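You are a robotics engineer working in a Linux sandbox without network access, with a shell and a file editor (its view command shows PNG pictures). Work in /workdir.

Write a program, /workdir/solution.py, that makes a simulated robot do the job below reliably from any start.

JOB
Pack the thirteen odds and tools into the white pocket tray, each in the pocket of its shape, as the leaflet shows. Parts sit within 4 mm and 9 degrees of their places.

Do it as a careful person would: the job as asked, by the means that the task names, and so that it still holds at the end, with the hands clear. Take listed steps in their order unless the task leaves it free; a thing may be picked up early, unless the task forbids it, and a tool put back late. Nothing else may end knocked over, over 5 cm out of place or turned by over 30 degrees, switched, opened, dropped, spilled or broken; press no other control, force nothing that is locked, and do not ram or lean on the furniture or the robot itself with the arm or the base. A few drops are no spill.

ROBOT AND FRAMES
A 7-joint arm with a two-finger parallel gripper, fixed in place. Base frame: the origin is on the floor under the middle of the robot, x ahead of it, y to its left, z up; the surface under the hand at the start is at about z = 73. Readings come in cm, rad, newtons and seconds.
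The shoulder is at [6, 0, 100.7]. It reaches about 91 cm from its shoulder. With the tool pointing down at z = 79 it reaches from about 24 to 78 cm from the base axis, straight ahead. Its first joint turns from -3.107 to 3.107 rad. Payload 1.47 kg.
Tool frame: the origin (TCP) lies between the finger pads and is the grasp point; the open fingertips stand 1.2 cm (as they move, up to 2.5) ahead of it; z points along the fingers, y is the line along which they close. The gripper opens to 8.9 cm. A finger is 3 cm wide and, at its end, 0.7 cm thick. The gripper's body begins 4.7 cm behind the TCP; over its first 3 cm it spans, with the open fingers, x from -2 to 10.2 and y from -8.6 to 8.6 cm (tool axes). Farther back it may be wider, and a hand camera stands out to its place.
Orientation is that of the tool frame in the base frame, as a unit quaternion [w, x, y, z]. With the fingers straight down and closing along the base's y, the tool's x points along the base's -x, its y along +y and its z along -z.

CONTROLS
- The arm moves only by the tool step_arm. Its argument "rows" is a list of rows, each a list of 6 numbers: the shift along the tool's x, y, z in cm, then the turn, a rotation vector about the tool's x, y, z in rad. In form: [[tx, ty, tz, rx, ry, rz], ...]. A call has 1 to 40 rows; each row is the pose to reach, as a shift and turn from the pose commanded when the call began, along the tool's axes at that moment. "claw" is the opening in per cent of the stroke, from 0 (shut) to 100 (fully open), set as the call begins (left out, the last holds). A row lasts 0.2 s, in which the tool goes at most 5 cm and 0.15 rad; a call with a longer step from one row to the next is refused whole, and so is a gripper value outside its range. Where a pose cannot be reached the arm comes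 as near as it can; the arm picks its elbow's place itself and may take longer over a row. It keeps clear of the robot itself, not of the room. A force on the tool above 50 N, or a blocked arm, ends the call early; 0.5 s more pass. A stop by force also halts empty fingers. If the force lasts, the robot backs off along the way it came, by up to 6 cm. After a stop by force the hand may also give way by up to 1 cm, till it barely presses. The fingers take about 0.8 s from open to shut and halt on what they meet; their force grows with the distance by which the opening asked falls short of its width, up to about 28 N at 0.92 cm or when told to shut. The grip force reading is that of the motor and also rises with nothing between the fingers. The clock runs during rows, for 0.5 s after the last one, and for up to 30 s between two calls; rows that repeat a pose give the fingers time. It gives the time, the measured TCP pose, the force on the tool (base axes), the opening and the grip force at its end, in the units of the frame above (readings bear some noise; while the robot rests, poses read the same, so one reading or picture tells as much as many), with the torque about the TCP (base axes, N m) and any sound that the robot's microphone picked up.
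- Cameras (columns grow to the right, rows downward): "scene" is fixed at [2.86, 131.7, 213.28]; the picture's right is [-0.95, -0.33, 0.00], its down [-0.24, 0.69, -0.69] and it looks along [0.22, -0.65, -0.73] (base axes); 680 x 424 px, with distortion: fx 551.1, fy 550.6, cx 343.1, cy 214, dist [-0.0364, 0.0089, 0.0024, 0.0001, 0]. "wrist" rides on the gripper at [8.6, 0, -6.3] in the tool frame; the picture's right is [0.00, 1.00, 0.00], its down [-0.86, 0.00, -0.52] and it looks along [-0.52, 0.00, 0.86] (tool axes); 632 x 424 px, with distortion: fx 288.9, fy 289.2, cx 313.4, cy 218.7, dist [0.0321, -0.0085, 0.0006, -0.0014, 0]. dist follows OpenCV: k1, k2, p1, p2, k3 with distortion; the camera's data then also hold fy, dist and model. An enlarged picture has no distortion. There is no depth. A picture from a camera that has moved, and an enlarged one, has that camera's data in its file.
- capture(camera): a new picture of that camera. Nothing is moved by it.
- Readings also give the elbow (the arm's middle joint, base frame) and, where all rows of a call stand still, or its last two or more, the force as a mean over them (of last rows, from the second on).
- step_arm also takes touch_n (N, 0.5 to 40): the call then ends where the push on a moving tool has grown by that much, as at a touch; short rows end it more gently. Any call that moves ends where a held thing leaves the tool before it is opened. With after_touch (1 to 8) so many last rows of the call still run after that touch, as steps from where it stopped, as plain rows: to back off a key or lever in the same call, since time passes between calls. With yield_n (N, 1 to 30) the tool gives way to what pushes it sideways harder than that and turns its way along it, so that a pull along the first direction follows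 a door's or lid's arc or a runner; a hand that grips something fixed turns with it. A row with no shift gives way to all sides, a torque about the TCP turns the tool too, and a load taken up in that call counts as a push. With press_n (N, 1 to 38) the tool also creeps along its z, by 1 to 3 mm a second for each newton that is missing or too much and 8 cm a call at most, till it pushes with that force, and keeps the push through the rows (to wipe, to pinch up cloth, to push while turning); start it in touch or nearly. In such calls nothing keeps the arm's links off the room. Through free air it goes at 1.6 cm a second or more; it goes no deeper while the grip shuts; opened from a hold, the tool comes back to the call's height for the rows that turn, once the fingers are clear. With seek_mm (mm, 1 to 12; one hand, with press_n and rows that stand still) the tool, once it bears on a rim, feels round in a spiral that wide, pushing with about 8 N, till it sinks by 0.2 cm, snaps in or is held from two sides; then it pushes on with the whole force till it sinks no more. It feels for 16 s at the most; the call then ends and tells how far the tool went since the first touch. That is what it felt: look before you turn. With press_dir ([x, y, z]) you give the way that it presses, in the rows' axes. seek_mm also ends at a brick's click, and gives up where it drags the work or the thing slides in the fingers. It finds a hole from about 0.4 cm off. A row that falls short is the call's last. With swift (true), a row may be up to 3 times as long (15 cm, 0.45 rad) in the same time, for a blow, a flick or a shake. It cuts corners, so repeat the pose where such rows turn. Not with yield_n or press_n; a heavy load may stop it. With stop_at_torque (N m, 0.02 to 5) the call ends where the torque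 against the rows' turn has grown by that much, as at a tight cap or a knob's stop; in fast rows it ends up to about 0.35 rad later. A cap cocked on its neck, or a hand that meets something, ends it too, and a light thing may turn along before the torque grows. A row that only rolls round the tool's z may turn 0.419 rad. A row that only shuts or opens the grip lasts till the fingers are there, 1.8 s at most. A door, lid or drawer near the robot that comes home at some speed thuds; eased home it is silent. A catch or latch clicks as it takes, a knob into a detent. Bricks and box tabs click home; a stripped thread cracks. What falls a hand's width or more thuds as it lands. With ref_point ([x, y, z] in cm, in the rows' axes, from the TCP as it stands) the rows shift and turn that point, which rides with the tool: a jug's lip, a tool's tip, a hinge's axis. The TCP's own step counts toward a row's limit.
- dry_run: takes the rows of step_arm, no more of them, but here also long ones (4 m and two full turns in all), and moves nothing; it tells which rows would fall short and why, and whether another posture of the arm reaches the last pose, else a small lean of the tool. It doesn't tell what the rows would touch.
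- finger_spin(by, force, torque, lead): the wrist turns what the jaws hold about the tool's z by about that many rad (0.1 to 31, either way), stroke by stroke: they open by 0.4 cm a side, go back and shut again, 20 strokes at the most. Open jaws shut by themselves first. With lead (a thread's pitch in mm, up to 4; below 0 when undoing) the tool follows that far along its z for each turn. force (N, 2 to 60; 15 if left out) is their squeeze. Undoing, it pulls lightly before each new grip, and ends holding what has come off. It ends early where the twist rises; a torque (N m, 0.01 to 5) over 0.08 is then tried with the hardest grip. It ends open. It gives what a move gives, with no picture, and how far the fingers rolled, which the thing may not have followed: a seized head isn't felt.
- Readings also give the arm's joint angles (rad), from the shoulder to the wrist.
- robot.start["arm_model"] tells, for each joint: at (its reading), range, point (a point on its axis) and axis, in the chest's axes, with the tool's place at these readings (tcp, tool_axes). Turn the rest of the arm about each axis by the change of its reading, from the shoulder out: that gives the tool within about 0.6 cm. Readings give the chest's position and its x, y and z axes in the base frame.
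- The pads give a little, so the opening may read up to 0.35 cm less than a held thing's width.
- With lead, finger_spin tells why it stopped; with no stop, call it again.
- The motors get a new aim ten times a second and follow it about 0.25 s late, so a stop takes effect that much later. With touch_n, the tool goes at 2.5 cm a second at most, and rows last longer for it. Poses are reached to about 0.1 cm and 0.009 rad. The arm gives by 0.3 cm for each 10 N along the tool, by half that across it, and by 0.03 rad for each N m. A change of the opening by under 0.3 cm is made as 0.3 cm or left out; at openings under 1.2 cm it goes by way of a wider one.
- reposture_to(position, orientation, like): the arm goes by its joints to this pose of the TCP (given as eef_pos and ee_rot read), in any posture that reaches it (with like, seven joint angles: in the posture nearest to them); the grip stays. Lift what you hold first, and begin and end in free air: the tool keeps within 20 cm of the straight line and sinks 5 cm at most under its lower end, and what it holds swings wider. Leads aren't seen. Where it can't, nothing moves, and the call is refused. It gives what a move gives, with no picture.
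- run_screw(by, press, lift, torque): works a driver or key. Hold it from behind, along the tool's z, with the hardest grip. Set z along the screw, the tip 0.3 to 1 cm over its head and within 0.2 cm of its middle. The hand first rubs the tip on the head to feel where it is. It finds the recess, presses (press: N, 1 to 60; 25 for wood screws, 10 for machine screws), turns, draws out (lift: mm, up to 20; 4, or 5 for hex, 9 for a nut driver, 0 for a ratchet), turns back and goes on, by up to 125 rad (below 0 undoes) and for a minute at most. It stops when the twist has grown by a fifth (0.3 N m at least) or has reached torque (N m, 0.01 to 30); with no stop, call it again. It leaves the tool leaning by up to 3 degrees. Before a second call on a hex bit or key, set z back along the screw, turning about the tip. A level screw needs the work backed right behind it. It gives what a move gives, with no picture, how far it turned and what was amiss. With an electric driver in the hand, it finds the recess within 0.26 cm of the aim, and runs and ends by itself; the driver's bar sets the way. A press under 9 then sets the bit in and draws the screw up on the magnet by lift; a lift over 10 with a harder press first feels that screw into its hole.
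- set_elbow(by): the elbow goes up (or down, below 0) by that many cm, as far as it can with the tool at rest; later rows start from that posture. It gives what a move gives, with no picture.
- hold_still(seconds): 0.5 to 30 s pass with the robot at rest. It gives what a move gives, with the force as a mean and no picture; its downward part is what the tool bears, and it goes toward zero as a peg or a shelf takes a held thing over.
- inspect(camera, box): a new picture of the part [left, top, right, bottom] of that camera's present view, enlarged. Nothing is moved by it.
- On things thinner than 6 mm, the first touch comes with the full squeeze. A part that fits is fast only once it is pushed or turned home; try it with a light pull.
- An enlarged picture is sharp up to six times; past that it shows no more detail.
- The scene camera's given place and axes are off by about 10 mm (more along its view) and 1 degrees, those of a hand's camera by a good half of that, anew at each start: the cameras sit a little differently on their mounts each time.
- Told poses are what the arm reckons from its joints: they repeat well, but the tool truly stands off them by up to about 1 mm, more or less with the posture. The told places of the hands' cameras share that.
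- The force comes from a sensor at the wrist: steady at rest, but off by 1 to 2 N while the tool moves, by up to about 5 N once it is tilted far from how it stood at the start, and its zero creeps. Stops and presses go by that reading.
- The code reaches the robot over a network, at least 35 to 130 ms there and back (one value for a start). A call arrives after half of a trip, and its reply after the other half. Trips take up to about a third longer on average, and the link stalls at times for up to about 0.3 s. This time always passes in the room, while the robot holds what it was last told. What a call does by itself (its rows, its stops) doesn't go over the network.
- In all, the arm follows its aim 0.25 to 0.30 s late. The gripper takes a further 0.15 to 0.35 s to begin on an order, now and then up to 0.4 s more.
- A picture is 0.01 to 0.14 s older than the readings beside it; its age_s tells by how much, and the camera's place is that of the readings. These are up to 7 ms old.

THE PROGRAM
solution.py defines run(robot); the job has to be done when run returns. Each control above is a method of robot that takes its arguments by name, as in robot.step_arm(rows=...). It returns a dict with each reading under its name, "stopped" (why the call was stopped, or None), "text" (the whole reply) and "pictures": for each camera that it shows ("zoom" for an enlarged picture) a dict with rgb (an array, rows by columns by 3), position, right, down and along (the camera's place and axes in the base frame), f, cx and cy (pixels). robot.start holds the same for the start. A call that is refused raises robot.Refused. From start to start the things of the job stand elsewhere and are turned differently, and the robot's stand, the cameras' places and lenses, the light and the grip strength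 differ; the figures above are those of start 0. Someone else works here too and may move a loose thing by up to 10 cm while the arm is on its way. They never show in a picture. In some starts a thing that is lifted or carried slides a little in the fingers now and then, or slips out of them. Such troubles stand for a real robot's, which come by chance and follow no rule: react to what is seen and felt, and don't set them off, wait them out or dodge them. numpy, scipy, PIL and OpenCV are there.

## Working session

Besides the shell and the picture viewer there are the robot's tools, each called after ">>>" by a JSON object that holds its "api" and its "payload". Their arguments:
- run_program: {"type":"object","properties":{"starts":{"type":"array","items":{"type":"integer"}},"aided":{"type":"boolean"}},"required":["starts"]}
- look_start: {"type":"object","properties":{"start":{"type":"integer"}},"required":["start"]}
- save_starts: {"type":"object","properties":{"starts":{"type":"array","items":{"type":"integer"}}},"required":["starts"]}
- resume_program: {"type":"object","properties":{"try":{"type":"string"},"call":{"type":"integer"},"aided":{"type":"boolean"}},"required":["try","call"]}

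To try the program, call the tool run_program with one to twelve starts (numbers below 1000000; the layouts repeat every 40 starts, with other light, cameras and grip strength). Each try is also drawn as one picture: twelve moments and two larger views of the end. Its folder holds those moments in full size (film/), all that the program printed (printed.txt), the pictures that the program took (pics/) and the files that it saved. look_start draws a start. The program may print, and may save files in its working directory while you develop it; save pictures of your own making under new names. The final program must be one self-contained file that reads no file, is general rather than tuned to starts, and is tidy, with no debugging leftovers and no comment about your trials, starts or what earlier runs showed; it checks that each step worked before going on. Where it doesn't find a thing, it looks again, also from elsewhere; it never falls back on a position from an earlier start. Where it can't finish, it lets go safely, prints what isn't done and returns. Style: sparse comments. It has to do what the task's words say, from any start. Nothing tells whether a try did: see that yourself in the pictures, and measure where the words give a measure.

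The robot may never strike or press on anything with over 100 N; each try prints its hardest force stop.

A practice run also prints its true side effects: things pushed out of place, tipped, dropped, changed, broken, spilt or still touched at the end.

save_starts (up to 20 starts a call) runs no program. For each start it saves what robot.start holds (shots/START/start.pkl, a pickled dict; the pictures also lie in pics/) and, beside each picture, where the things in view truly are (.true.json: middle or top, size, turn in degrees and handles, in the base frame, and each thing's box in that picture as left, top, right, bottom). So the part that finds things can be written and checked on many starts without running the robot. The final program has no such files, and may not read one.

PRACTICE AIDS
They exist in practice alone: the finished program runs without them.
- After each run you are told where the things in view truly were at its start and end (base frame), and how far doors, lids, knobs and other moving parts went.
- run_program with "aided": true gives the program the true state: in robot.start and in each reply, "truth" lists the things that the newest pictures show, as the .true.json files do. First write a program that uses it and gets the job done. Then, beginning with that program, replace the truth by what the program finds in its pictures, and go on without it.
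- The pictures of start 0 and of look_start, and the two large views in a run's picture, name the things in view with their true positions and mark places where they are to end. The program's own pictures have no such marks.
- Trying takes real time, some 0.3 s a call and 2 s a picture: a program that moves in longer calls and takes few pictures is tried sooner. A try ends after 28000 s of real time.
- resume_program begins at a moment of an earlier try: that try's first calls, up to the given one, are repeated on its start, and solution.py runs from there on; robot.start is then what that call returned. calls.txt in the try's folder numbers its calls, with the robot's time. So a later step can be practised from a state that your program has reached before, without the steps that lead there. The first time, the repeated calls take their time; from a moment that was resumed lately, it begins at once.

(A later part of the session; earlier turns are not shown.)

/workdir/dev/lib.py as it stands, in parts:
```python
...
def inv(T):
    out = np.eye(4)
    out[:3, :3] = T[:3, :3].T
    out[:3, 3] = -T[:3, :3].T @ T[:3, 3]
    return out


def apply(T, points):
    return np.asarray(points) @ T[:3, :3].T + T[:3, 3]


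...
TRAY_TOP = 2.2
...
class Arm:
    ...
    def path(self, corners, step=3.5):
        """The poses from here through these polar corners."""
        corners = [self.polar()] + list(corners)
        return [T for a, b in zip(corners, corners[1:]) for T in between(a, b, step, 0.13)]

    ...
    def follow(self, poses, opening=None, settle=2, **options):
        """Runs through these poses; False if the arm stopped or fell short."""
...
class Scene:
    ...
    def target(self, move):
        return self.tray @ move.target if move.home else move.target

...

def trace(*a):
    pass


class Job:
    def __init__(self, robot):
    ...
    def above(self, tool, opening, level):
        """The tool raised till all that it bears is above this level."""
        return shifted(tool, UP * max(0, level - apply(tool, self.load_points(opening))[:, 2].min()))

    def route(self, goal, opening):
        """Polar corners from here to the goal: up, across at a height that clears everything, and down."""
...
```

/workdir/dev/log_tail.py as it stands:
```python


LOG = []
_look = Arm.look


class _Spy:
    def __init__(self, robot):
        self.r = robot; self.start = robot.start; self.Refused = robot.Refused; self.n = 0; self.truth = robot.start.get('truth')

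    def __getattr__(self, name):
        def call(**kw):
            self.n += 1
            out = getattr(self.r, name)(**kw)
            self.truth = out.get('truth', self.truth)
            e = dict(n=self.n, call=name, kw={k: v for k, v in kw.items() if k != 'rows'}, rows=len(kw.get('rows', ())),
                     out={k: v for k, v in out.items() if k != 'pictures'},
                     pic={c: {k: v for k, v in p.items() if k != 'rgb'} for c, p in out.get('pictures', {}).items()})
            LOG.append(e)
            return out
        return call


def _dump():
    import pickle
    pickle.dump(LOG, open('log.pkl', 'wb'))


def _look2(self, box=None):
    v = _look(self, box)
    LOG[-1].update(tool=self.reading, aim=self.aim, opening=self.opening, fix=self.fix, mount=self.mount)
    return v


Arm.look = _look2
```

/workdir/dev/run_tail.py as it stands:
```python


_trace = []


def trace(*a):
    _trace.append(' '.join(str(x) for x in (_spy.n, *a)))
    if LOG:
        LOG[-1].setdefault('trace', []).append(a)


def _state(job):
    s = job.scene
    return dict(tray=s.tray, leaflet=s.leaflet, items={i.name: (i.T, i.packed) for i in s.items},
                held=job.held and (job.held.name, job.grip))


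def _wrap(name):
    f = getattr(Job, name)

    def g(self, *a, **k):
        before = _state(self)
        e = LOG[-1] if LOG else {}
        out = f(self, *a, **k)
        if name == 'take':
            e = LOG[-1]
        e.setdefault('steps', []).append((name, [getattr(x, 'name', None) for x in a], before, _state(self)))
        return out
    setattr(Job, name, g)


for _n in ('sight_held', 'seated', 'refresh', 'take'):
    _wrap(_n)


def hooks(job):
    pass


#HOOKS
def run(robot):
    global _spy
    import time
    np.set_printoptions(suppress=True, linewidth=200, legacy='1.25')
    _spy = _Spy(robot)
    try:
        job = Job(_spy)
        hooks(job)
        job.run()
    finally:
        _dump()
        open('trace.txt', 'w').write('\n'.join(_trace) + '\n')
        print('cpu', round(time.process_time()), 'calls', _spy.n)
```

```bash
cd /workdir && cat src/c_vision.py src/c_wtable.py; cat dev/data.py
```

```text
# ---------------------------------------------------------------- pictures

class View:
    """One picture and its camera. fix is the camera's true pose in the frame that the robot reports."""

    def __init__(self, picture, fix=None):
        self.rgb = np.ascontiguousarray(picture["rgb"][..., :3])
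        self.smooth = cv2.GaussianBlur(self.rgb.astype(np.float32), (0, 0), 0.7)
        self.size = np.array(self.rgb.shape[1::-1])
        self.f = float(picture["f"])
        self.focal = np.array([self.f, picture.get("fy", self.f)])
        self.centre = np.array([picture["cx"], picture["cy"]])
        self.dist = np.array(picture.get("dist", np.zeros(5)), float)
        self.told = frame(picture["right"], picture["down"], picture["along"], picture["position"])
        self.pose = self.told if fix is None else self.told @ fix
        self.blind = np.zeros(self.rgb.shape[:2], np.uint8)
        self.known = np.zeros_like(self.blind)
        self.odds_cache = {}

    @property
    def eye(self):
        return self.pose[:3, 3]

    def project(self, points):
        local = (np.asarray(points) - self.eye) @ self.pose[:3, :3]
        depth = np.maximum(local[..., 2], 0.5)
        x, y = np.clip(local[..., 0] / depth, -9, 9), np.clip(local[..., 1] / depth, -9, 9)
        if self.dist.any():
            k1, k2, p1, p2, k3 = self.dist
            r = np.minimum(x * x + y * y, 2.5)
            gain = 1 + r * (k1 + r * (k2 + r * k3))
            x, y = (x * gain + 2 * p1 * x * y + p2 * (r + 2 * x * x), y * gain + p1 * (r + 2 * y * y) + 2 * p2 * x * y)
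        return np.stack([x, y], -1) * self.focal + self.centre

    def on_level(self, pixels, z):
        """Where these pixels' rays meet the level z."""
        flat = (np.array(pixels, float).reshape(-1, 1, 2) - self.centre) / self.focal
        flat = cv2.undistortPoints(flat, np.eye(3), self.dist).reshape(-1, 2)
        rays = np.column_stack([flat, np.ones(len(flat))]) @ self.pose[:3, :3].T
        return self.eye + rays * ((z - self.eye[2]) / np.minimum(rays[:, 2], -0.05))[:, None]

    def pick(self, image, uv):
        col = np.clip(uv[..., 0] + 0.5, 0, self.size[0] - 1).astype(int)
        row = np.clip(uv[..., 1] + 0.5, 0, self.size[1] - 1).astype(int)
        return image[row, col]

    def sees(self, uv):
        return ((uv > 2) & (uv < self.size - 3)).all(-1) & (self.pick(self.blind, uv) == 0)

    def sample(self, uv, image=None):
        uv = uv.astype(np.float32)
        return cv2.remap(self.smooth if image is None else image, uv[..., 0], uv[..., 1], cv2.INTER_LINEAR,
                         borderMode=cv2.BORDER_REPLICATE)

    def cover(self, mask, points):
        hull = cv2.convexHull(np.clip(self.project(points), -3000, 3000).astype(np.int32))
        cv2.fillConvexPoly(mask, hull, 1)

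    def without(self, loops):
        """A copy that is blind to these closed lines."""
        view = copy.copy(self)
        view.blind = self.blind.copy()
        lines = [np.linspace(loop, np.roll(loop, -1, 0), 6, axis=1).reshape(-1, 3) for loop in loops]
        cv2.polylines(view.blind, [(16 * self.project(line)).astype(np.int32) for line in lines], True, 1, 3, shift=4)
        return view

    def against(self, ground):
        """A copy in which colours have to stand out from the pixels of this mask."""
        view = copy.copy(self)
        view.known, view.odds_cache = 1 - ground, {}
        return view

    def odds(self, colour, lit=0.5):
        """Per pixel, the log odds that it shows this material rather than just anything in the picture."""
        if not self.odds_cache:
            cells = colour_cell(self.smooth)
            common = np.bincount(cells[(self.blind | self.known) == 0], minlength=np.prod(CELLS)).astype(np.float32)
            common = blur_cells(common / max(common.sum(), 1))
            self.odds_cache.update(cells=cells, common=common + 0.05 / len(common))
        if (colour, lit) not in self.odds_cache:
            share = np.clip(lit, 0.04, 0.96)
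            table = np.log(np.array([1 - share, share]) @ PALETTE[colour] / self.odds_cache["common"] + 1e-9)
            self.odds_cache[colour, lit] = np.clip(table, -3, 3).astype(np.float32)[self.odds_cache["cells"]]
        return self.odds_cache[colour, lit]


def hidden(eye, points, things, grow=0.1):
    """Which points lie behind one of these (shape, pose) pairs."""
    out = np.zeros(len(points), bool)
    rays = points - eye
    for shape, T in things:
        to_middle = apply(T, shape.middle) - eye
        near = np.linalg.norm(np.cross(unit(rays), to_middle), axis=1) < shape.radius + grow
        if near.any():
            out[near] |= shape.cast(apply(inv(T), eye), rays[near] @ T[:3, :3], grow)[0] < 1
    return out


def find_edges(view, uv, normal, reach, colours=None):
    """Looks along each normal for an edge: between the given colours, or else from dark to bright."""
    s = np.arange(-np.ceil(reach) - 2, np.ceil(reach) + 2.1, 0.5)
    line = uv[:, None] + s[:, None] * normal[:, None]
    rgb = view.sample(line)
    step = rgb[:, 4:] - rgb[:, :-4]
    level = (rgb[:, 4:] + rgb[:, :-4]).mean(2) / 2
    size = np.maximum(step.min(2), 0) * 1.7 if colours is None else np.linalg.norm(step, axis=2)
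    strength = size / np.sqrt(level + 30) * 11
    worth = np.log(np.minimum(strength, 70) + 1e-3) - 0.5 * (s[2:-2] / (0.7 * reach)) ** 2
    fits = np.zeros_like(size)
    if colours is None:
        bright = rgb.min(2)
        fits = -6 * np.maximum(0, 0.9 - bright[:, 4:] / (bright[:, len(s) // 2:].max(1, keepdims=True) + 1))
    else:
        for own, sign in ((0, -1), (1, 1)):
            for colour in set(colours[own]) - {-1}:
                rows = colours[own] == colour
                inner, outer = (view.pick(view.odds(colour), line[rows, 2:-2] + k * sign * normal[rows, None])
                                for k in (2.0, -2.5))
                fits[rows] += 0.35 * np.minimum(inner, 1) + 0.25 * np.clip(inner - outer, -2, 3)
    worth += fits
    worth[:, 1:-1][(size[:, 1:-1] < size[:, 2:]) | (size[:, 1:-1] < size[:, :-2])] = -99
    k = worth[:, 1:-1].argmax(1) + 1
    i = np.arange(len(k))
    a, b, c = size[i, k - 1], size[i, k], size[i, k + 1]
    offset = s[k + 2] + 0.25 * np.clip((a - c) / np.minimum(a - 2 * b + c, -1e-6), -1, 1)
    found = uv + offset[:, None] * normal
    weight = np.clip((strength[i, k] - 7) / 18, 0, 1) * np.clip(1 + fits[i, k], 0, 1) * (worth[i, k] > -50)
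    return found, weight * view.sees(found)


class Fit:
    """A pose, the share of its visible outline that the pictures bear out, and how many points of it show."""

    def __init__(self, T, support=0.0, seen=0):
        self.T, self.support, self.seen = T, support, seen
        self.rating = self.visible = 0.0


def match_outline(view, model, T, reach, things):
    """The model's visible outline points, each with its normal in the picture, the edge found there and its trust."""
    local, across, colours = model.outline(apply(inv(T), view.eye), view.f, 420)
    points = apply(T, local)
    uv = view.project(points)
    keep = view.sees(uv)
    keep[keep] = ~hidden(view.eye, points[keep], things)
    if keep.sum() < 8:
        return None
    points, uv, across = points[keep], uv[keep], across[keep] @ T[:3, :3].T
    normal = unit(view.project(points + 0.02 * across) - uv)
    if colours is None:
        along = unit(view.project(points + 0.02 * np.cross(across, T[:3, 2])) - uv)
        normal = unit(normal - along * (normal * along).sum(1, keepdims=True))
    return local[keep], normal, *find_edges(view, uv, normal, reach, None if colours is None else colours[:, keep])


def fit_pose(views, model, prior, spread, reach, things=(), base=None):
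    """Moves a model onto the edges in these pictures. spread: the shifts and turns to expect, in the frame base."""
    middle = apply(prior, model.middle)
    base = pose(middle) if base is None else base
    spin = np.r_[0, 0, 0, base[:3, :3].T @ prior[:3, :3] @ model.axis]
    firm = np.diag(1 / np.array(spread, float) ** 2) + 1e5 * np.outer(spin, spin)
    scales = np.array([view.f / np.linalg.norm(middle - view.eye) for view in views])
    finest = np.maximum(1.6, 0.035 * scales)
    widest = np.maximum(reach * scales, finest)
    count = 2 + int(np.log(widest / finest).max() / 0.4)
    x = np.zeros(6)

    def placed(x):
        return base @ pose(x[:3], x[3:]) @ inv(base) @ prior

    def misses(x):
        return np.concatenate([((views[k].project(apply(placed(x), local)) - found) * normal).sum(1)
                               for k, (local, normal, found, _) in matches.items()])

    for reaches in [*np.geomspace(widest, finest, count), finest]:
        matches = {k: match for k, view in enumerate(views)
                   if (match := match_outline(view, model, placed(x), reaches[k], things))}
        if not matches:
            return Fit(placed(x))
        source = np.concatenate([np.full(len(match[0]), k) for k, match in matches.items()])
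        trust = np.concatenate([match[3] for match in matches.values()])
        miss = misses(x)
        slope = np.column_stack([(misses(x + d) - miss) / 1e-4 for d in np.eye(6) * 1e-4])
        noise = (np.maximum(0.5, 0.02 * scales[source]) * np.maximum(1, np.sqrt(np.bincount(source) / 60))[source])
        step = np.zeros(6)
        for _ in range(4):
            weight = trust / (1 + ((miss + slope @ step) / (0.35 * reaches[source])) ** 2) ** 2 / noise ** 2
            step = -np.linalg.solve(slope.T @ (slope * weight[:, None]) + firm, slope.T @ (weight * miss) + firm @ x)
        x = x + step
    close = np.exp(-0.5 * (misses(x) / (0.55 * finest[source])) ** 2)
    return Fit(placed(x), float((np.minimum(1, 2 * trust) * close).mean()), len(source))


# ---------------------------------------------------------------- the table from above

PLAN_LOW = np.array([-25.0, -85.0])
PLAN = np.dstack(np.meshgrid(np.arange(PLAN_LOW[0], 110, 0.5), np.arange(PLAN_LOW[1], 95, 0.5)))


def plan_cell(points):
    """Where points lie on the plan, as columns and rows."""
    return np.clip(np.round((np.asarray(points)[..., :2] - PLAN_LOW) * 2), 0, np.array(PLAN.shape[1::-1]) - 1).astype(int)


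def footprint(shape, T):
    return cv2.convexHull(plan_cell(apply(T, shape.points)).astype(np.int32))


def ground_plan(view, z):
    """The picture as seen from above on the level z, and where it is valid."""
    uv = view.project(np.dstack([PLAN, np.full(PLAN.shape[:2], z)]))
    return view.sample(uv), view.sees(uv) & (view.pick(view.known, uv) == 0)


def relief(view, z):
    rgb, valid = ground_plan(view, z)
    grey = np.log(rgb.min(2) + 25)
    return np.clip(grey - cv2.GaussianBlur(grey, (0, 0), 4), -0.25, 0.25) * valid, valid


def match_pattern(detail, patches, ground, yaws, weight):
    """For each turn the best match of a drawing, given as (corners, brightness), with the plan; best first."""
    half = int(2 * max(np.linalg.norm(corners, axis=1).max() for corners, _ in patches)) + 6
    matches = []
    for yaw in yaws:
        pattern = np.full((2 * half + 1,) * 2, ground, np.float32)
        for corners, brightness in patches:
            corners = (corners @ pose(turn=(0, 0, yaw))[:2, :2].T * 2 + half) * 16
            cv2.fillPoly(pattern, [corners.round().astype(np.int32)], brightness, shift=4)
        pattern -= cv2.GaussianBlur(pattern, (0, 0), 4)
        score = cv2.filter2D(detail, -1, pattern, borderType=cv2.BORDER_CONSTANT) * weight
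        cell = np.unravel_index(score.argmax(), score.shape)
        matches.append((score[cell], yaw, PLAN[cell]))
    return sorted(matches, key=lambda match: -match[0])


def find_tray(view, table, load=()):
    """Matches the pattern of pockets over all turns and fits the best few matches. load: the parts in it."""
    detail, _ = relief(view, table + TRAY_TOP)
    weight = 1 / (np.sqrt(cv2.GaussianBlur(detail ** 2, (0, 0), 16)) + 0.03)
    patches = [(corners, 0.55 if i else 1.0) for i, corners in enumerate(TRAY.rings)]
    guesses = [pose((*at, table), (0, 0, yaw))
               for _, yaw, at in match_pattern(detail, patches, 0.35, np.arange(0, 2 * PI, PI / 45), weight)]
    return best_tray(fit_pose([view], TRAY, T, (2, 2, 1.5, 0.02, 0.02, 0.1), 0.9, [(part, T @ seat) for part, seat in load])
                     for T in guesses[:4 + len(load) // 3])


def best_tray(fits):
    return max(fits, key=lambda fit: fit.support * min(1.0, fit.seen / 200))


def find_leaflet(views, tray):
    """Finds the bright foot of the sheet beyond the tray; None if nothing is like it."""
    details, valid = zip(*(relief(view, tray[2, 3]) for view in views))
    detail = (sum(details) / np.maximum(sum(valid), 1)).astype(np.float32)
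    outward = unit(tray[:2, 3] - SHOULDER[:2])
    offset = PLAN - tray[:2, 3]
    allowed = (offset @ outward > 10) & (np.linalg.norm(offset, axis=2) < 42)
    patches = [(rectangle(0.75, 0, 1.5, 42), 1.0), (rectangle(-1, 0, 2, 46), -0.6)]
    score, yaw, at = match_pattern(detail, patches, 0.0, heading(outward) + np.arange(-0.9, 0.9, 0.025), allowed)[0]
    trace('leaflet', round(score))
    return pose((*at, tray[2, 3]), (0, 0, yaw)) if score > 25 else None


def find_clutter(views, tray):
    """The cells of the plan that don't look like the bare table round the tray."""
    local = np.abs((PLAN - tray[:2, 3]) @ tray[:2, :2])
    around = (local < (27, 23)).all(2) & (local > (17, 13)).any(2)
    odd = seen = 0
    for view in views:
        rgb, valid = ground_plan(view, tray[2, 3])
        cells = colour_cell(rgb)
        if (valid & around).sum() > 1000:
            share = np.bincount(cells[valid & around], minlength=np.prod(CELLS)) / (valid & around).sum()
            odd, seen = odd + valid * (blur_cells(share)[cells] < 0.002), seen + valid
    return cv2.morphologyEx(np.uint8(odd > 0.45 * seen), cv2.MORPH_OPEN, np.ones((3, 3), np.uint8))


def calibrate(sightings, tray):
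    """From views of the tray, each with its fit: the camera's true pose on its mount, the tray, and what is left."""
    corners = TRAY.rims(np.eye(4))[0]

    def misses(x):
        expected = apply(tray @ pose(x[6:9], (0, 0, x[9])), corners)
        found = [apply(view.told @ pose(x[:3], x[3:6]) @ inv(view.pose) @ T, corners) for view, T in sightings]
        return np.r_[(found - expected).ravel(), x[:6] * (0.02, 0.02, 0.02, 2, 2, 2)]

    best = least_squares(misses, np.zeros(10), loss="soft_l1", f_scale=0.1)
    x = best.x
    return pose(x[:3], x[3:6]), tray @ pose(x[6:9], (0, 0, x[9])), np.abs(best.fun[:-6]).reshape(-1, 12).max(1)
import sys,pickle,glob,json; sys.path.insert(0,'/workdir/dev')
from lib import *
np.set_printoptions(suppress=True,linewidth=200,precision=3)
NAMES={'green screwdriver':SCREWDRIVER,'short red brush':BRUSH,'blue marker':MARKER,'porcelain fuse holder':FUSE_HOLDER,'orange timer':TIMER,'round black buzzer':BUZZER,'white phone charger':CHARGER,'yellow transformer':TRANSFORMER,'dark red scent bottle':BOTTLE,'teal block battery':BATTERY,'tall blue capacitor':CAPACITOR,'round silver motor':MOTOR}
NAME={v:k.split()[-1] for k,v in NAMES.items()}
def tpose(t): return pose([*t['centre'][:2],t['foot_top_z'][0]],[0,0,np.radians(t['yaw'])])
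def layout(s):
    out={}
    for f in glob.glob(f'/workdir/shots/{s%40}/pics/*.true.json'):
        for t in json.load(open(f))['things']: out[(t['name'],round(t['centre'][0]),round(t['centre'][1]))]=t
    return list(out.values())
S8=(0,1,2,6,7,8,16,23,30,33,36,39)
def views008(s):
    fix=pickle.load(open('/workdir/dev/fix008.pkl','rb'))[s]
    out=[]
    V=pickle.load(open(f'/workdir/runs/008_start{s}/views.pkl','rb'))[:8]
    for v in V:
        w=View(v,fix)
        for h in finger_hulls(v['open']): w.cover(w.blind,apply(v['tool'],h))
        out.append(w)
    tr={}
    for v in V:
        for t in v['truth']: tr[(t['name'],round(t['centre'][0]),round(t['centre'][1]))]=t
    return out,list(tr.values())
def zooms0():
    he=pickle.load(open('/workdir/dev/he0.pkl','rb'))
    return [(View(v,pose(he[:3],he[3:6])),v['truth']) for v in pickle.load(open('/workdir/dev/views0.pkl','rb')) if v['name'] in NAMES]
def draw(im,w,P,T,col=(255,0,255),k=1):
    uv=w.project(apply(T,P.outline(apply(inv(T),w.eye),w.f*k,300)[0]))
    for p in uv: cv2.circle(im,tuple((((p+.5)*k-.5)*16).astype(int)),10,col,-1,cv2.LINE_AA,4)
S9=(0,1,2,5,6,7,15,16,19,21,29,32)
def log(run):
    L=pickle.load(open(f'/workdir/runs/{run}/log.pkl','rb'))
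    fs=sorted([f for f in glob.glob(f'/workdir/runs/{run}/pics/*.png') if '/000_' not in f],key=lambda f:int(f.split('/')[-1].split('_')[0]))
    for e,f in zip([e for e in L if e['pic']],fs): e['file']=f
    return L
def picture(run,e):
    c,p=list(e['pic'].items())[0]
    return dict(p,rgb=cv2.imread(e['file'])[:,:,::-1])
def view_of(run,e,fix=None):
    a=Arm.__new__(Arm);a.mount=e['mount'];a.fix=e['fix'] if fix is None else fix
    a.reading=e['tool'];a.opening=e['opening']
    return a.view(picture(run,e))
def load(run,fix=None):
    L=log(run);tr={}
    for e in L:
        for t in e['out'].get('truth') or (): tr[(t['name'],round(t['centre'][0]),round(t['centre'][1]))]=t
    return [view_of(run,e,fix) for e in L if 'tool' in e],list(tr.values())
ITEM={s[0]:s[1] for s in STEPS}
def sheet(ims,cols=3,size=(420,420),out='/tmp/a.png'):
    ims=[cv2.resize(i,size,interpolation=cv2.INTER_CUBIC) if i.shape[1::-1]!=size else i for i in ims]
    while len(ims)%cols: ims.append(np.zeros_like(ims[0]))
    cv2.imwrite(out,np.vstack([np.hstack(ims[i:i+cols]) for i in range(0,len(ims),cols)])[:,:,::-1])
def crop(w,P,Ts,size=420,label='',margin=1.35):
    uv=w.project(apply(Ts[0],P.points)); c=(uv.min(0)+uv.max(0))/2; h=max(20,(uv.max(0)-uv.min(0)).max()/2*margin); k=size/2/h
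    M=np.array([[k,0,size/2-k*c[0]],[0,k,size/2-k*c[1]]])
    im=cv2.warpAffine(w.rgb,M,(size,size),flags=cv2.INTER_CUBIC)
    for T,col in zip(Ts,((255,0,255),(0,255,255),(0,255,0))):
        if col is None: continue
        uv=w.project(apply(T,P.outline(apply(inv(T),w.eye),w.f*k/3,300)[0])); uv=uv[w.sees(uv)]
        for p in uv: cv2.circle(im,tuple(((p*k+M[:,2])*16).astype(int)),14,col,-1,cv2.LINE_AA,4)
    cv2.putText(im,str(label),(4,16),0,0.55,(255,255,0),1,cv2.LINE_AA)
    return im
def matches(w,P,T,reach=0.06,size=500,around=None,things=(),label=''):
    """crop with model outline (magenta) and found edges (green trusted)"""
    uv=w.project(apply(T,P.points if around is None else around)); c=(uv.min(0)+uv.max(0))/2; h=(uv.max(0)-uv.min(0)).max()/2*1.12; k=size/2/h
    M=np.array([[k,0,size/2-k*c[0]],[0,k,size/2-k*c[1]]]); im=cv2.warpAffine(w.rgb,M,(size,size),flags=cv2.INTER_CUBIC)
    m=match_outline(w,P,T,max(1.6,reach*w.f/np.linalg.norm(T[:3,3]-w.eye)),things)
    if m:
        for p,q,t in zip(w.project(apply(T,m[0])),m[2],m[3]):
            cv2.circle(im,tuple(((p*k+M[:,2])*16).astype(int)),10,(255,0,255),-1,cv2.LINE_AA,4)
            if t>0.3: cv2.circle(im,tuple(((q*k+M[:,2])*16).astype(int)),10,(0,255,255),-1,cv2.LINE_AA,4)
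    cv2.putText(im,str(label),(4,16),0,0.55,(255,255,0),1,cv2.LINE_AA)
    return im
def scene_at(L,n):
    st=[s for e in L if e['n']<=n for s in e.get('steps',())][-1][3]
    sc=Scene(); sc.tray=st['tray']; sc.leaflet=st['leaflet']
    for it in sc.items: it.T,it.packed=st['items'][it.name]; it.last=it.T
    return sc
def job_at(L,n):
    j=Job.__new__(Job); j.scene=scene_at(L,n); j.held=None; return j
def at(L,n): return [e for e in L if e['n']==n][0]
def against(sc,view,rims=True,tray=True):
    import copy
    view=copy.copy(view);view.odds_cache={}
    if tray: view.known=1-masked(view,[(TRAY_BULK,sc.tray)])|masked(view,sc.things())
    view.blind=view.blind.copy()
    if rims:
        for ring in TRAY.rings:
            pts=np.linspace(ring,np.roll(ring,-1,0),6,axis=1).reshape(-1,2)
            cv2.polylines(view.blind,[(16*view.project(apply(sc.tray,np.c_[pts,np.full(len(pts),TRAY_TOP)]))).astype(np.int32)],True,1,3,shift=4)
    return view
```

```bash
cd /workdir && cat > dev/strip.py <<'EOF'
"""src -> solution.py without the trace lines"""
import re,glob,ast
text=''.join(open(f).read() for f in sorted(glob.glob('/workdir/src/*.py')))
text=text.replace('def trace(*a):\n    pass\n\n\n','')
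lines=[l for l in text.split('\n') if not re.match(r'\s*trace\(',l) and not re.match(r'\s*move\.cost = ',l)]
text='\n'.join(lines)
assert 'trace' not in text
ast.parse(text)
open('/workdir/solution.py','w').write(text)
print(len(lines),'lines; longest',max(map(len,lines)))
EOF
sed -i 's|\[ "$1" = sol \] && cp dev/lib.py solution.py|[ "$1" = sol ] \&\& python dev/strip.py|' build.sh && cat build.sh && ./build.sh sol && cp -r src /tmp/src_v4
cat > dev/x_drop.py <<'EOF'


def hooks(job):
    rng = np.random.default_rng(int(abs(job.arm.joints[0]) * 1e4) + SEED)
    done, deliver = set(), job.deliver

    def dropping(item, move):
        arm, scene = job.arm, job.scene
        if not move.home or item.name in done or (ONLY and item.name not in ONLY):
            return deliver(item, move)
        done.add(item.name)
        goal = job.above(scene.target(move) @ inv(job.grip), move.width, scene.table + TRAY_TOP + 2)
        poses = arm.path(job.route(goal, arm.opening))
        way = np.array([np.linalg.norm((T - arm.aim)[:2, 3]) for T in poses])
        u = rng.uniform()
        if u < EARLY:
            n = rng.integers(1, max(2, (way < 4).sum() + 1))
        elif u < 0.85:
            n = min((way < rng.uniform(5, 20)).sum(), len(poses) - 1)
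        else:
            n = int(len(poses) * rng.uniform(0.6, 0.95))
        arm.follow(poses[:max(n - 1, 1)], settle=0)
        arm.follow((poses[max(n - 1, 1):] + poses[-1:] * 3)[:3], move.width + 1.0, settle=0)
        arm.slipped_at = arm.tool
        trace('DROP', item.name, apply(arm.tool @ job.grip, item.part.middle).round(1))
        return False
    job.deliver = dropping


SEED, ONLY, EARLY = 0, (), 0.35
EOF
./build.sh dev; cat dev/x_drop.py >> solution.py
```

```text
#!/bin/sh
cd /workdir && cat src/*.py > dev/lib.py
[ "$1" = sol ] && python dev/strip.py
[ "$1" = dev ] && cat dev/lib.py dev/log_tail.py dev/run_tail.py > solution.py
exit 0
1912 lines; longest 128
```

>>> {"api": "run_program", "payload": {"starts": [17,21,9], "aided": true}}

```text
start 17: the program ran to its end; ended at 1474 s after 1107 calls; force stops 0; side effects: none; picture: runs/017_start17/film.png
truly, at the start (base frame, cm): white pocket tray middle [50.6, 26.9, 74.1], turned 126.0 degrees; green screwdriver middle [26.7, 51.1, 74.2], turned 28.0 degrees; short red brush middle [46.5, 3.4, 73.9], turned -80.0 degrees; blue marker middle [32.4, 45.8, 74.0], turned -133.0 degrees; porcelain fuse holder middle [60.5, -1.3, 74.2], turned 54.0 degrees; orange timer middle [67.3, 7.1, 74.5], turned -99.0 degrees; round black buzzer middle [84.2, 16.2, 74.0], turned 35.0 degrees; white phone charger middle [24.9, 24.2, 74.4], turned -110.0 degrees; yellow transformer middle [68.2, -5.4, 74.8], turned -94.0 degrees; dark red scent bottle middle [22.5, 35.6, 76.4], turned 23.0 degrees; teal block battery middle [34.3, 42.4, 75.4], turned -131.0 degrees; tall blue capacitor middle [34.8, 11.1, 75.1], turned -70.0 degrees; round silver motor middle [28.3, 16.8, 75.6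], turned 168.0 degrees
truly, at the end (base frame, cm): white pocket tray middle [50.6, 26.9, 74.1], turned 126.0 degrees; green screwdriver middle [60.7, 27.1, 75.1], turned 125.0 degrees; short red brush middle [49.7, 34.9, 75.3], turned 126.0 degrees; blue marker middle [58.4, 23.2, 75.3], turned 126.0 degrees; porcelain fuse holder middle [51.5, 39.5, 75.2], turned 126.0 degrees; orange timer middle [56.1, 17.5, 75.6], turned -84.0 degrees; round black buzzer middle [51.8, 23.5, 75.2], turned 78.0 degrees; white phone charger middle [47.3, 29.5, 75.4], turned 126.0 degrees; yellow transformer middle [42.9, 35.1, 75.7], turned -53.0 degrees; dark red scent bottle middle [51.2, 13.7, 77.0], turned -53.0 degrees; teal block battery middle [47.7, 18.4, 76.0], turned -144.0 degrees; tall blue capacitor middle [41.5, 26.7, 75.7], turned -56.0 degrees; tall blue capacitor middle [44.7, 22.6, 75.7], turned 124.0 degrees; round silver motor middle [38.0, 31.5, 76.2], turned -179.0 degrees; leaflet middle [71.2, 47.5, 86.3], turned -40.0 degrees
Not done: brush
cpu 201 calls 1107

start 21: the program ran to its end; ended at 983 s after 801 calls; force stops 0; side effects: none; picture: runs/017_start21/film.png
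truly, at the start (base frame, cm): white pocket tray middle [39.9, 38.4, 74.1], turned -41.0 degrees; green screwdriver middle [20.3, 68.9, 74.2], turned -143.0 degrees; short red brush middle [61.4, 16.2, 73.9], turned -24.0 degrees; blue marker middle [36.3, 64.9, 74.0], turned -50.0 degrees; porcelain fuse holder middle [30.3, 23.3, 74.2], turned -66.0 degrees; orange timer middle [65.2, 30.5, 74.5], turned -26.0 degrees; round black buzzer middle [53.2, 49.0, 74.0], turned -177.0 degrees; white phone charger middle [3.2, 52.7, 74.4], turned -126.0 degrees; yellow transformer middle [51.1, 16.2, 74.8], turned -71.0 degrees; dark red scent bottle middle [36.1, 74.8, 76.4], turned 49.0 degrees; teal block battery middle [12.9, 60.0, 75.4], turned 62.0 degrees; tall blue capacitor middle [21.5, 33.0, 75.1], turned -34.0 degrees; tall blue capacitor middle [59.1, 41.6, 75.1], turned 167.0 degrees; round silver motor middle [16.0, 39.9, 75.6], turned 110.0 degrees; stub aerial middle [-0.4, 66.1, 76.5], turned -45.0 degrees; brass thumb nut middle [-11.0, 68.2, 73.7], turned -45.0 degrees
truly, at the end (base frame, cm): white pocket tray middle [40.0, 38.4, 74.1], turned -41.0 degrees; green screwdriver middle [30.1, 36.1, 75.2], turned -41.0 degrees; short red brush middle [42.7, 30.7, 75.3], turned -41.0 degrees; blue marker middle [31.8, 40.5, 75.3], turned -42.0 degrees; porcelain fuse holder middle [41.8, 26.0, 75.2], turned -41.0 degrees; orange timer middle [32.6, 46.4, 75.6], turned -41.0 degrees; round black buzzer middle [38.2, 41.7, 75.2], turned -168.0 degrees; white phone charger middle [43.8, 36.7, 75.4], turned -41.0 degrees; yellow transformer middle [49.2, 31.9, 75.7], turned -41.0 degrees; dark red scent bottle middle [36.6, 51.4, 77.0], turned 139.0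 degrees; teal block battery middle [41.0, 47.5, 76.0], turned 49.0 degrees; tall blue capacitor middle [48.8, 40.7, 75.7], turned -41.0 degrees; tall blue capacitor middle [44.8, 44.1, 75.7], turned -41.0 degrees; round silver motor middle [53.2, 36.7, 76.2], turned -129.0 degrees; leaflet middle [62.5, 63.7, 86.3], turned -51.0 degrees
cpu 77 calls 801

start 9: the program ran to its end; ended at 1166 s after 939 calls; force stops 0; side effects: none; picture: runs/017_start9/film.png
truly, at the start (base frame, cm): white pocket tray middle [43.6, 35.2, 74.1], turned -51.0 degrees; green screwdriver middle [29.8, 70.2, 74.2], turned 46.0 degrees; short red brush middle [56.3, 7.2, 73.9], turned -140.0 degrees; blue marker middle [27.0, 51.9, 74.0], turned 178.0 degrees; porcelain fuse holder middle [56.5, 17.8, 74.2], turned 50.0 degrees; orange timer middle [62.1, 2.0, 74.5], turned -177.0 degrees; round black buzzer middle [65.0, 26.3, 74.0], turned -159.0 degrees; white phone charger middle [22.0, 32.9, 74.4], turned 47.0 degrees; yellow transformer middle [44.4, 11.6, 74.8], turned -61.0 degrees; dark red scent bottle middle [16.7, 59.0, 76.4], turned 78.0 degrees; teal block battery middle [38.7, 59.3, 75.4], turned -154.0 degrees; tall blue capacitor middle [34.8, 65.7, 75.1], turned 6.0 degrees; tall blue capacitor middle [38.3, 16.5, 75.1], turned 102.0 degrees; round silver motor middle [30.5, 22.0, 75.6], turned -46.0 degrees
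truly, at the end (base frame, cm): white pocket tray middle [43.6, 35.2, 74.1], turned -51.0 degrees; green screwdriver middle [33.4, 34.8, 75.1], turned -51.0 degrees; short red brush middle [44.8, 27.4, 75.3], turned -52.0 degrees; blue marker middle [35.8, 38.5, 75.3], turned -50.0 degrees; porcelain fuse holder middle [43.3, 22.7, 75.2], turned 129.0 degrees; orange timer middle [37.7, 44.3, 75.6], turned -141.0 degrees; round black buzzer middle [42.4, 38.8, 75.2], turned -169.0 degrees; white phone charger middle [47.1, 32.9, 75.4], turned -51.0 degrees; yellow transformer middle [51.6, 27.4, 75.7], turned -51.0 degrees; dark red scent bottle middle [42.4, 48.6, 77.0], turned 129.0 degrees; teal block battery middle [46.1, 43.9, 76.0], turned 39.0 degrees; tall blue capacitor middle [49.4, 40.0, 75.7], turned 132.0 degrees; tall blue capacitor middle [52.6, 36.0, 75.7], turned -51.0 degrees; round silver motor middle [56.4, 31.3, 76.2], turned 93.0 degrees; leaflet middle [70.0, 54.6, 86.3], turned -34.0 degrees
cpu 82 calls 939
```

```bash
cd /workdir && python dev/drops.py 017; python dev/judge.py 017; grep -h ' ends ' runs/017*/trace.txt | awk '{print $3,$4}' | tr '\n' ';'; grep -n 'drag' runs/017*/trace.txt
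```

```text
017_start17
   FAIL 39 screwdriver at [10.6 -2.9  3.4] tilt 90 calls 77 {'found': 2, 'move': 4, 'no move': 3}
   ok   127 brush       at [-16.6  17.1   0.9] tilt 0 calls 31 {}
   ok   189 marker      at [28.3  9.6  1. ] tilt 2 calls 31 {}
   ok   231 fuse holder at [-28.3   8.    1.2] tilt 0 calls 35 {'move': 2}
   ok   282 timer       at [-20.5  -1.9   1.5] tilt 0 calls 38 {'move': 2}
   ok   331 buzzer      at [-25.4  -9.2   1. ] tilt 0 calls 35 {'move': 2}
   ok   381 charger     at [8.7 9.3 3.6] tilt 0 calls 344 {'found': 9, 'move': 10}
   ok   736 transformer at [11.3  1.3  3.3] tilt 21 calls 39 {}
   ok   786 bottle      at [23.5 17.7  3.4] tilt 0 calls 31 {}
   ok   832 battery     at [23.4 -0.2  1.3] tilt 90 calls 58 {'move': 3, 'lowered': 2}
   ok   906 first capac at [-1.7 15.9  1.3] tilt 90 calls 68 {'move': 4, 'lowered': 2}
   ok   989 second capa at [20.5 20.   1.3] tilt 90 calls 56 {'move': 3, 'lowered': 2}
   ok   1056 motor       at [ 7.5 16.1  2.6] tilt 0 calls 51 {'move': 2}
017_start21
   FAIL 39 screwdriver at [-20.9   3.4   1.3] tilt 45 calls 66 {'move': 2, 'lowered': 3}
   ok   116 brush       at [29.6 -3.6  0.9] tilt 0 calls 31 {}
   ok   158 marker      at [-11.2   3.    3.1] tilt 0 calls 35 {}
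   ok   204 fuse holder at [  2.3 -17.4   1.2] tilt 0 calls 35 {'move': 2}
   ok   254 timer       at [24.2 10.7  1.5] tilt 0 calls 35 {'move': 2}
   ok   300 buzzer      at [ 0.7 13.2  1. ] tilt 0 calls 35 {'move': 2}
   ok   350 charger     at [-36.5 -13.8   1.4] tilt 0 calls 35 {'move': 2}
   ok   396 transformer at [13.2  0.5  4. ] tilt 0 calls 39 {}
   ok   446 bottle      at [-22.1  10.1   1.1] tilt 90 calls 54 {'move': 3, 'lowered': 2}
   ok   515 battery     at [-26.6 -13.2   2.4] tilt 0 calls 44 {'move': 2}
   ok   574 first capac at [ 9.1 13.3  1.3] tilt 90 calls 91 {'found': 2, 'move': 6, 'lowered': 3}
   ok   680 second capa at [2.9 5.5 4.3] tilt 0 calls 50 {'move': 2}
   ok   741 motor       at [-12.6  -4.4   4.7] tilt 63 calls 60 {'move': 2, 'lowered': 2}
017_start9
   ok   39 screwdriver at [-35.7  11.    1.2] tilt 0 calls 31 {}
   ok   81 brush       at [10.3 -4.3  3. ] tilt 3 calls 39 {}
   ok   131 marker      at [-19.9  -6.4   2.1] tilt 32 calls 42 {'move': 2}
   ok   184 fuse holder at [10.5 -7.9  3.3] tilt 27 calls 69 {'found': 2, 'move': 4}
   ok   268 timer       at [-1.5  3.2  3.7] tilt 0 calls 43 {'move': 2}
   ok   322 buzzer      at [6.9 7.1 3.2] tilt 0 calls 46 {'move': 2}
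   ok   383 charger     at [-11.6 -19.2   1.4] tilt 180 calls 84 {'move': 6, 'lowered': 3}
   ok   478 transformer at [ 18.8 -14.    1.8] tilt 0 calls 31 {}
   ok   520 bottle      at [-10.3   7.3   4.4] tilt 19 calls 36 {}
   ok   571 battery     at [-21.8  11.4   2.4] tilt 0 calls 35 {'move': 2}
   ok   622 first capac at [-36.   13.4   2.1] tilt 180 calls 91 {'move': 7, 'lowered': 3}
   ok   728 second capa at [12.5 -1.5  3.4] tilt 90 calls 118 {'found': 2, 'move': 7, 'lowered': 3, 'short': 1}
   ok   781 second capa at [18.5 -3.4  1.3] tilt 90 calls 65 {'move': 4, 'lowered': 2, 'short': 1}
   ok   857 motor       at [ -2.  -13.9   1.6] tilt 90 calls 82 {'move': 4, 'lowered': 3}
38 / 40
017_start9 ['marker 0.1cm 1deg tilt 30'] order ok {'slipped': 14, 'slid': 3, 'lowered': 21, 'askew': 1, 'reposture': 2, 'short': 1} cpu 82 calls 939
017_start17 ['screwdriver 0.2cm 1deg tilt 90'] ['screwdriver', 'brush', 'marker', 'fuse holder', 'timer', 'buzzer', 'charger', 'transformer', 'bottle', 'battery', 'first capacitor', 'second capacitor', 'motor', 'brush'] {'slipped': 13, 'slid': 1, 'lowered': 17, 'askew': 2, 'reposture': 2} Not done: brush | cpu 201 calls 1107
017_start21 ['screwdriver 0.1cm 0deg tilt 45'] order ok {'slipped': 13, 'slid': 3, 'lowered': 19, 'askew': 1} cpu 77 calls 801
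0.87 0.5;0.88 0.52;0.75 0.47;0.7 0.37;0.88 0.41;0.88 0.37;0.85 0.45;0.89 0.61;0.86 0.41;-0.76 0.02;0.85 0.44;0.7 0.41;0.7 0.47;0.72 0.44;0.7 0.49;-0.99 0.01;-0.79 0.54;0.87 0.49;-0.99 0.02;0.74 0.0;0.86 0.42;0.46 0.06;0.45 0.06;0.86 0.43;runs/017_start17/trace.txt:32:67 drag screwdriver [-2.5  2.5  0. ]
```

```bash
cd /workdir; cat dev/t_roll.py dev/x_roll.py; python dev/t_roll.py 2>&1 | tail -40
```

```text
import sys,os; sys.path.insert(0,'/workdir/dev')
from data import *
for pat in sys.argv[1:]:
 for r in sorted(map(os.path.basename,glob.glob(f'/workdir/runs/{pat}*'))):
  L=pickle.load(open(f'/workdir/runs/{r}/log.pkl','rb'))
  for nm in ('screwdriver','marker'):
    seq=[];low=None
    for e in L:
        for t in e.get('trace',()):
            if t[0]=='move': cur=t[1]
            if t[0]=='in hand' and cur==nm: seq.append('G')
            if t[0]=='lowered' and cur==nm: seq.append(f'L({t[4]:.2f},{t[1]:.2f})')
        for t in e['out'].get('truth') or ():
            if nm in t['name'] and e['call']=='capture' and (not seq or seq[-1]!=t['tilt']): seq.append(t['tilt'])
    print(r,nm[:6],*seq)


def hooks(job):
    def run():
        arm, scene = job.arm, job.scene
        job.survey()
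        item = scene.items[2]

        def truth():
            return [(t['centre'], t['tilt']) for t in _spy.truth if 'marker' in t['name']]
        for k in range(8):
            move = job.close_in(item)
            before = truth()
            job.take(item, move)
            held = truth()
            arm.rise(0.45)
            job.held = None
            arm.grip(move.width + (1.0 if k % 2 else 0.35))
            arm.grip(move.width + 1.0)
            job.back_off(item)
            job.look()
            print(k, before, held, truth())
        v = job.zoom(job.look(), apply(item.T, item.part.points))
        cv2.imwrite('marker_zoom.png', v.rgb[:, :, ::-1])
    job.run = run
```

```bash
cd /workdir && awk '$1>=375 && $1<=730' runs/017_start17/trace.txt | cut -c1-150 | grep -v ' held \| in hand \| line up \| down ' | head -90; echo ...; tail -30 runs/017_start17/trace.txt | cut -c1-150
```

```text
375 sight charger (0.71, 0.89, 1.0, array([0.02, 0.02, 0.01]))
378 gripped 3.6 3.6
381 DROP charger [40.6 29.  78.8]
381 slipped charger
405 found charger 0.46 [50.4 38.6 77.3] [ 0.1 -0.2  1. ]
406 move charger True 3.0 (0, 0) [ 0.71 58.27 79.6   0.09 -0.25 -0.04] [ 0.62 50.68 77.82  0.   -0.    0.01]
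412 sight charger (0.35, 0.44, 1.0, array([0.91, 0.7 , 1.47]))
455 found charger 0.42 [18.3 56.2 74.5] [-0. -0. -1.]
456 move charger False 7.1 (0, 0) [ 1.38 55.97 75.94 -0.59 -0.85 -0.61] [ 0.08 54.82 77.4  -0.46  0.28  1.03]
459 sight charger (0.26, 0.43, 1.0, array([-0.54,  8.62, -1.03]))
462 repostured [ 1.32 -0.27  0.04  1.99  0.01  1.41 -0.01] 
466 found charger 0.56 [19.4 65.1 75.5] [-1. -0.  0.]
467 move charger False 2.9 (0, 0) [ 1.37 66.5  76.19 -0.    0.   -0.59] [ 0.1  57.26 76.19 -0.01 -0.    1.57]
470 sight charger (0.08, 0.27, 1.0, array([0.17, 0.19, 0.01]))
474 found charger 0.69 [15.7 68.6 74.9] [0. 1. 0.]
475 move charger False 3.4 (0, 0) [ 1.43 69.29 75.77  0.   -0.   -0.65] [ 0.07 55.15 75.78 -0.01 -0.    1.57]
478 sight charger (0.19, 0.24, 1.0, array([ 0.25, -0.05,  0.01]))
521 found charger 0.55 [16.2 68.  74.9] [-0.  1.  0.]
522 move charger False 3.1 (0, 0) [ 1.42 68.81 75.72 -0.    0.   -0.65] [ 0.08 56.18 75.7  -0.01 -0.    1.57]
525 sight charger (0.08, 0.29, 1.0, array([0.18, 0.04, 0.  ]))
556 found charger 0.47 [17.7 66.6 74.9] [-0.  1.  0.]
557 move charger False 2.7 (0, 0) [ 1.4  67.59 75.7  -0.    0.   -0.63] [ 0.08 56.18 75.7  -0.   -0.    1.57]
560 sight charger (0.08, 0.22, 1.0, array([-10.19,  -5.52,  -0.02]))
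603 found charger 0.51 [19.  65.  75.5] [-1.  0. -0.]
604 move charger False 2.9 (0, 0) [ 1.37 66.32 76.19  0.   -0.   -0.59] [ 0.08 56.18 76.19  0.    0.    1.57]
607 sight charger (0.08, 0.26, 1.0, array([ 0.55,  0.2 , -0.  ]))
638 found charger 0.47 [37.8 27.7 77.3] [-0.1 -0.7  0.7]
639 move charger True 5.1 (0, 0) [ 0.74 43.51 78.99 -0.48  0.63  0.73] [ 0.62 50.72 77.82 -0.    0.02  0.01]
645 sight charger (0.16, 0.24, 1.0, array([ 10.56, -14.18,   1.08]))
688 found charger 0.57 [38.  28.6 76.7] [ 0. -0.  1.]
689 move charger True 2.8 (0, 0) [ 0.73 42.91 79.14  0.   -0.   -0.81] [ 0.62 50.72 77.95 -0.01 -0.   -1.56]
695 sight charger (0.71, 0.83, 1.0, array([ 0.07, -0.02,  0.09]))
696 ends 0.75 0.47
697 move charger True 2.7 (0, 0) [ 0.73 42.95 79.25 -0.    0.   -0.82] [ 0.62 50.71 77.95  0.    0.   -1.56]
703 sight charger (0.67, 0.8, 1.0, array([-0.05,  0.03, -0.07]))
706 sight charger (0.63, 0.79, 1.0, array([ 0.03, -0.  ,  0.03]))
709 gripped 3.6 3.6
717 lowered 0.15 False to seat -0.1 [0.04 0.05]
723 seated charger 0.81 [-0.    0.03  0.07]
725 move transformer True 3.7 (0, 0) [-0.09 62.22 77.37  0.01 -0.25  0.  ] [ 0.76 50.95 78.19 -0.03 -0.25 -0.13]
728 sight transformer (0.77, 0.79, 1.0, array([ 0.02, -0.05,  0.05]))
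730 sight transformer (0.81, 0.84, 1.0, array([0.01, 0.01, 0.02]))
...
1092 seated screwdriver 0.6 [0.12 0.16 0.04]
1092 seated brush 0.59 [ 0.02 -0.04  0.04]
1092   askew 0.74 [ 0.08 -0.09  0.34] [-0.09  0.02 -0.  ]
1092 seated marker 0.77 [ 0.13 -0.03  0.09]
1092 seated fuse holder 0.83 [-0.01  0.03  0.09]
1092 seated timer 0.78 [0.   0.01 0.07]
1092 seated buzzer 0.69 [0.09 0.03 0.05]
1092 seated charger 0.82 [-0.    0.08 -0.02]
1092 seated transformer 0.7 [-0.07 -0.08  0.03]
1092 seated bottle 0.8 [-0.03 -0.05 -0.01]
1092 seated battery 0.66 [0.01 0.08 0.05]
1092 seated first capacitor 0.86 [0.04 0.1  0.07]
1092 seated second capacitor 0.8 [-0.09  0.02  0.05]
1092 seated motor 0.66 [-0.06 -0.02  0.02]
1094 move brush True 6.5 (0, 0) [ 0.7  55.65 78.29 -0.01 -0.09  1.5 ] [ 0.7  55.96 78.    0.02 -0.    1.5 ]
1100 sight brush (0.56, 0.58, 1.0, array([-0.09,  0.02, -0.23]))
1107 seated screwdriver 0.58 [0.13 0.12 0.01]
1107 seated brush 0.59 [ 0.1  -0.02 -0.01]
1107   askew 0.76 [ 0.12 -0.09  0.29] [-0.12  0.02 -0.01]
1107 seated marker 0.68 [ 0.03 -0.11  0.08]
1107 seated fuse holder 0.87 [-0.    0.01  0.11]
1107 seated timer 0.8 [0.   0.03 0.08]
1107 seated buzzer 0.7 [0.1  0.03 0.05]
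1107 seated charger 0.85 [ 0.    0.07 -0.  ]
1107 seated transformer 0.77 [-0.06 -0.1   0.03]
1107 seated bottle 0.8 [-0.02 -0.04  0.  ]
1107 seated battery 0.69 [0.01 0.08 0.06]
1107 seated first capacitor 0.87 [0.06 0.11 0.09]
1107 seated second capacitor 0.81 [-0.07  0.02  0.07]
1107 seated motor 0.69 [-0.01 -0.04  0.  ]
```

```bash
cd /workdir && python dev/t_roll.py 013 014 016 017 | cut -c1-170; cat dev/why.py
```

```text
013_start15 screwd 0 G 0 13 L(0.60,0.10) 0
013_start15 marker 0 G 0 1 L(0.44,0.04) 2
013_start2 screwd 0 G 0 1 L(0.61,0.02) 0
013_start2 marker 0 G 0 L(0.38,-0.03) 12
013_start5 screwd 0 G 0 L(0.59,-0.02) 0
013_start5 marker 0 G 0 1 0 L(0.45,0.05) 1
013_start6 screwd 0 G 0 L(0.55,0.00) 0
013_start6 marker 0 G 0 L(0.43,-0.02) 0
014_start0 screwd 0 G 0 L(0.60,0.55) 1 L(0.60,0.05) 0
014_start0 marker 0 G 0 1 0 L(0.49,0.05) 22 23 24 9 8
014_start16 screwd 0 G 0 1 0 L(0.54,-0.05) 0
014_start16 marker 0 G 0 1 L(0.39,0.01) 11 12
014_start17 screwd 0 G 0 L(0.56,0.02) 0
014_start17 marker 0 G 0 L(0.37,-0.04) 0
014_start21 screwd 0 G 0 12 L(0.78,0.04) 26
014_start21 marker 0 G 0 1 0 L(-0.10,0.07) 0 G 0 L(-0.10,0.05) 0 G 0 L(0.51,0.04) 10
014_start23 screwd 0 G 0 1 L(0.53,0.04) 0
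014_start23 marker 0 G 0 L(0.33,-0.03) 9 10
014_start26 screwd 0 G 0 1 L(0.64,0.87) 1 L(0.65,0.10) 0
014_start26 marker 0 G 0 L(0.47,0.10) 0
014_start7 screwd 0 G 0 1 0 L(0.59,0.81) 1 L(0.62,-0.01) 0
014_start7 marker 0 G 0 1 0 L(-0.10,0.14) 0 G 0 L(0.57,-0.03) 0
016_start17 screwd 0 G 0 G 0 1 0 L(0.57,0.02) 0
016_start17 marker 0 G 0 120 G 119 120 L(0.35,-0.02) 120 109 113 112 111 115 114 113 112 110 111
016_start21 screwd 0 G 0 135 90
016_start21 marker 0 G 0 L(-0.10,0.08) 0 G 0 90 G 90 L(0.44,0.02) 90
016_start3 screwd 0 G 0 90 G 90 L(0.62,-0.00) 90
016_start3 marker 0 G 0 27 44 43 30
017_start17 screwd 0 G 0 90 G 90 L(0.57,-0.00) 90
017_start17 marker 0 G 0 1 0 L(-0.10,0.12) 0 G 0 2 G 1 L(0.41,-0.02) 1 0
017_start21 screwd 0 G 0 45 G 46 47 L(0.70,0.58) 47 L(0.69,0.08) 46 G 45 44 45 L(0.71,0.05) 45
017_start21 marker 0 G 0 G 1 L(0.45,-0.00) 10 6 5
017_start9 screwd 0 G 0 G 0 1 L(0.64,-0.00) 0
017_start9 marker 0 G 0 32 G 32 30 L(0.59,-0.02) 30
import sys,os; sys.path.insert(0,'/workdir/dev')
from data import *
def case(r,n,nm):
    L=log(r);sc=scene_at(L,n);it=[i for i in sc.items if i.name==nm][0]
    f=[t for e in L if e['n']<=n+3 for t in e.get('trace',()) if t[0]=='found' and t[1]==nm]
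    e=[e for e in L if e['n']<=n and 'mount' in e][-1];w=view_of(r,e)
    j=Job.__new__(Job);j.scene=sc;j.mark_known(w)
    first=scene_at(L,40)
    cv2.fillConvexPoly(sc.room,cv2.convexHull(np.vstack([footprint(s,T) for s,T in first.things()+[(TRAY_BULK,first.tray)] if s is not LEAFLET])),1)
    return L,sc,it,w,j,e
if __name__=='__main__':
  ims=[]
  for r,n,nm in (('016_start17',89,'brush'),('016_start17',501,'bottle'),('016_start17',537,'battery'),('016_start17',876,'motor'),('016_start21',39,'screwdriver'),('016_start21',1263,'motor'),('016_start3',473,'battery'),('016_start3',662,'motor'),('016_start21',852,'second capacitor')):
    L=log(r);m=[e['n'] for e in L if e['n']>n and any(t[0]=='found' for t in e.get('trace',()))][0]
    L,sc,it,w,j,e=case(r,m,nm);it.T=None;j.assign(j.scan(w,it.part,True),[it],.3)
    print(r,m,nm,[t[2:] for t in at(L,m)['trace'] if t[0]=='found'])
    if it.T is not None: ims.append(crop(w,it.part,[it.T],400,f'{r[4:]} {m}',2.6))
  sheet(ims,3,(400,400))
```

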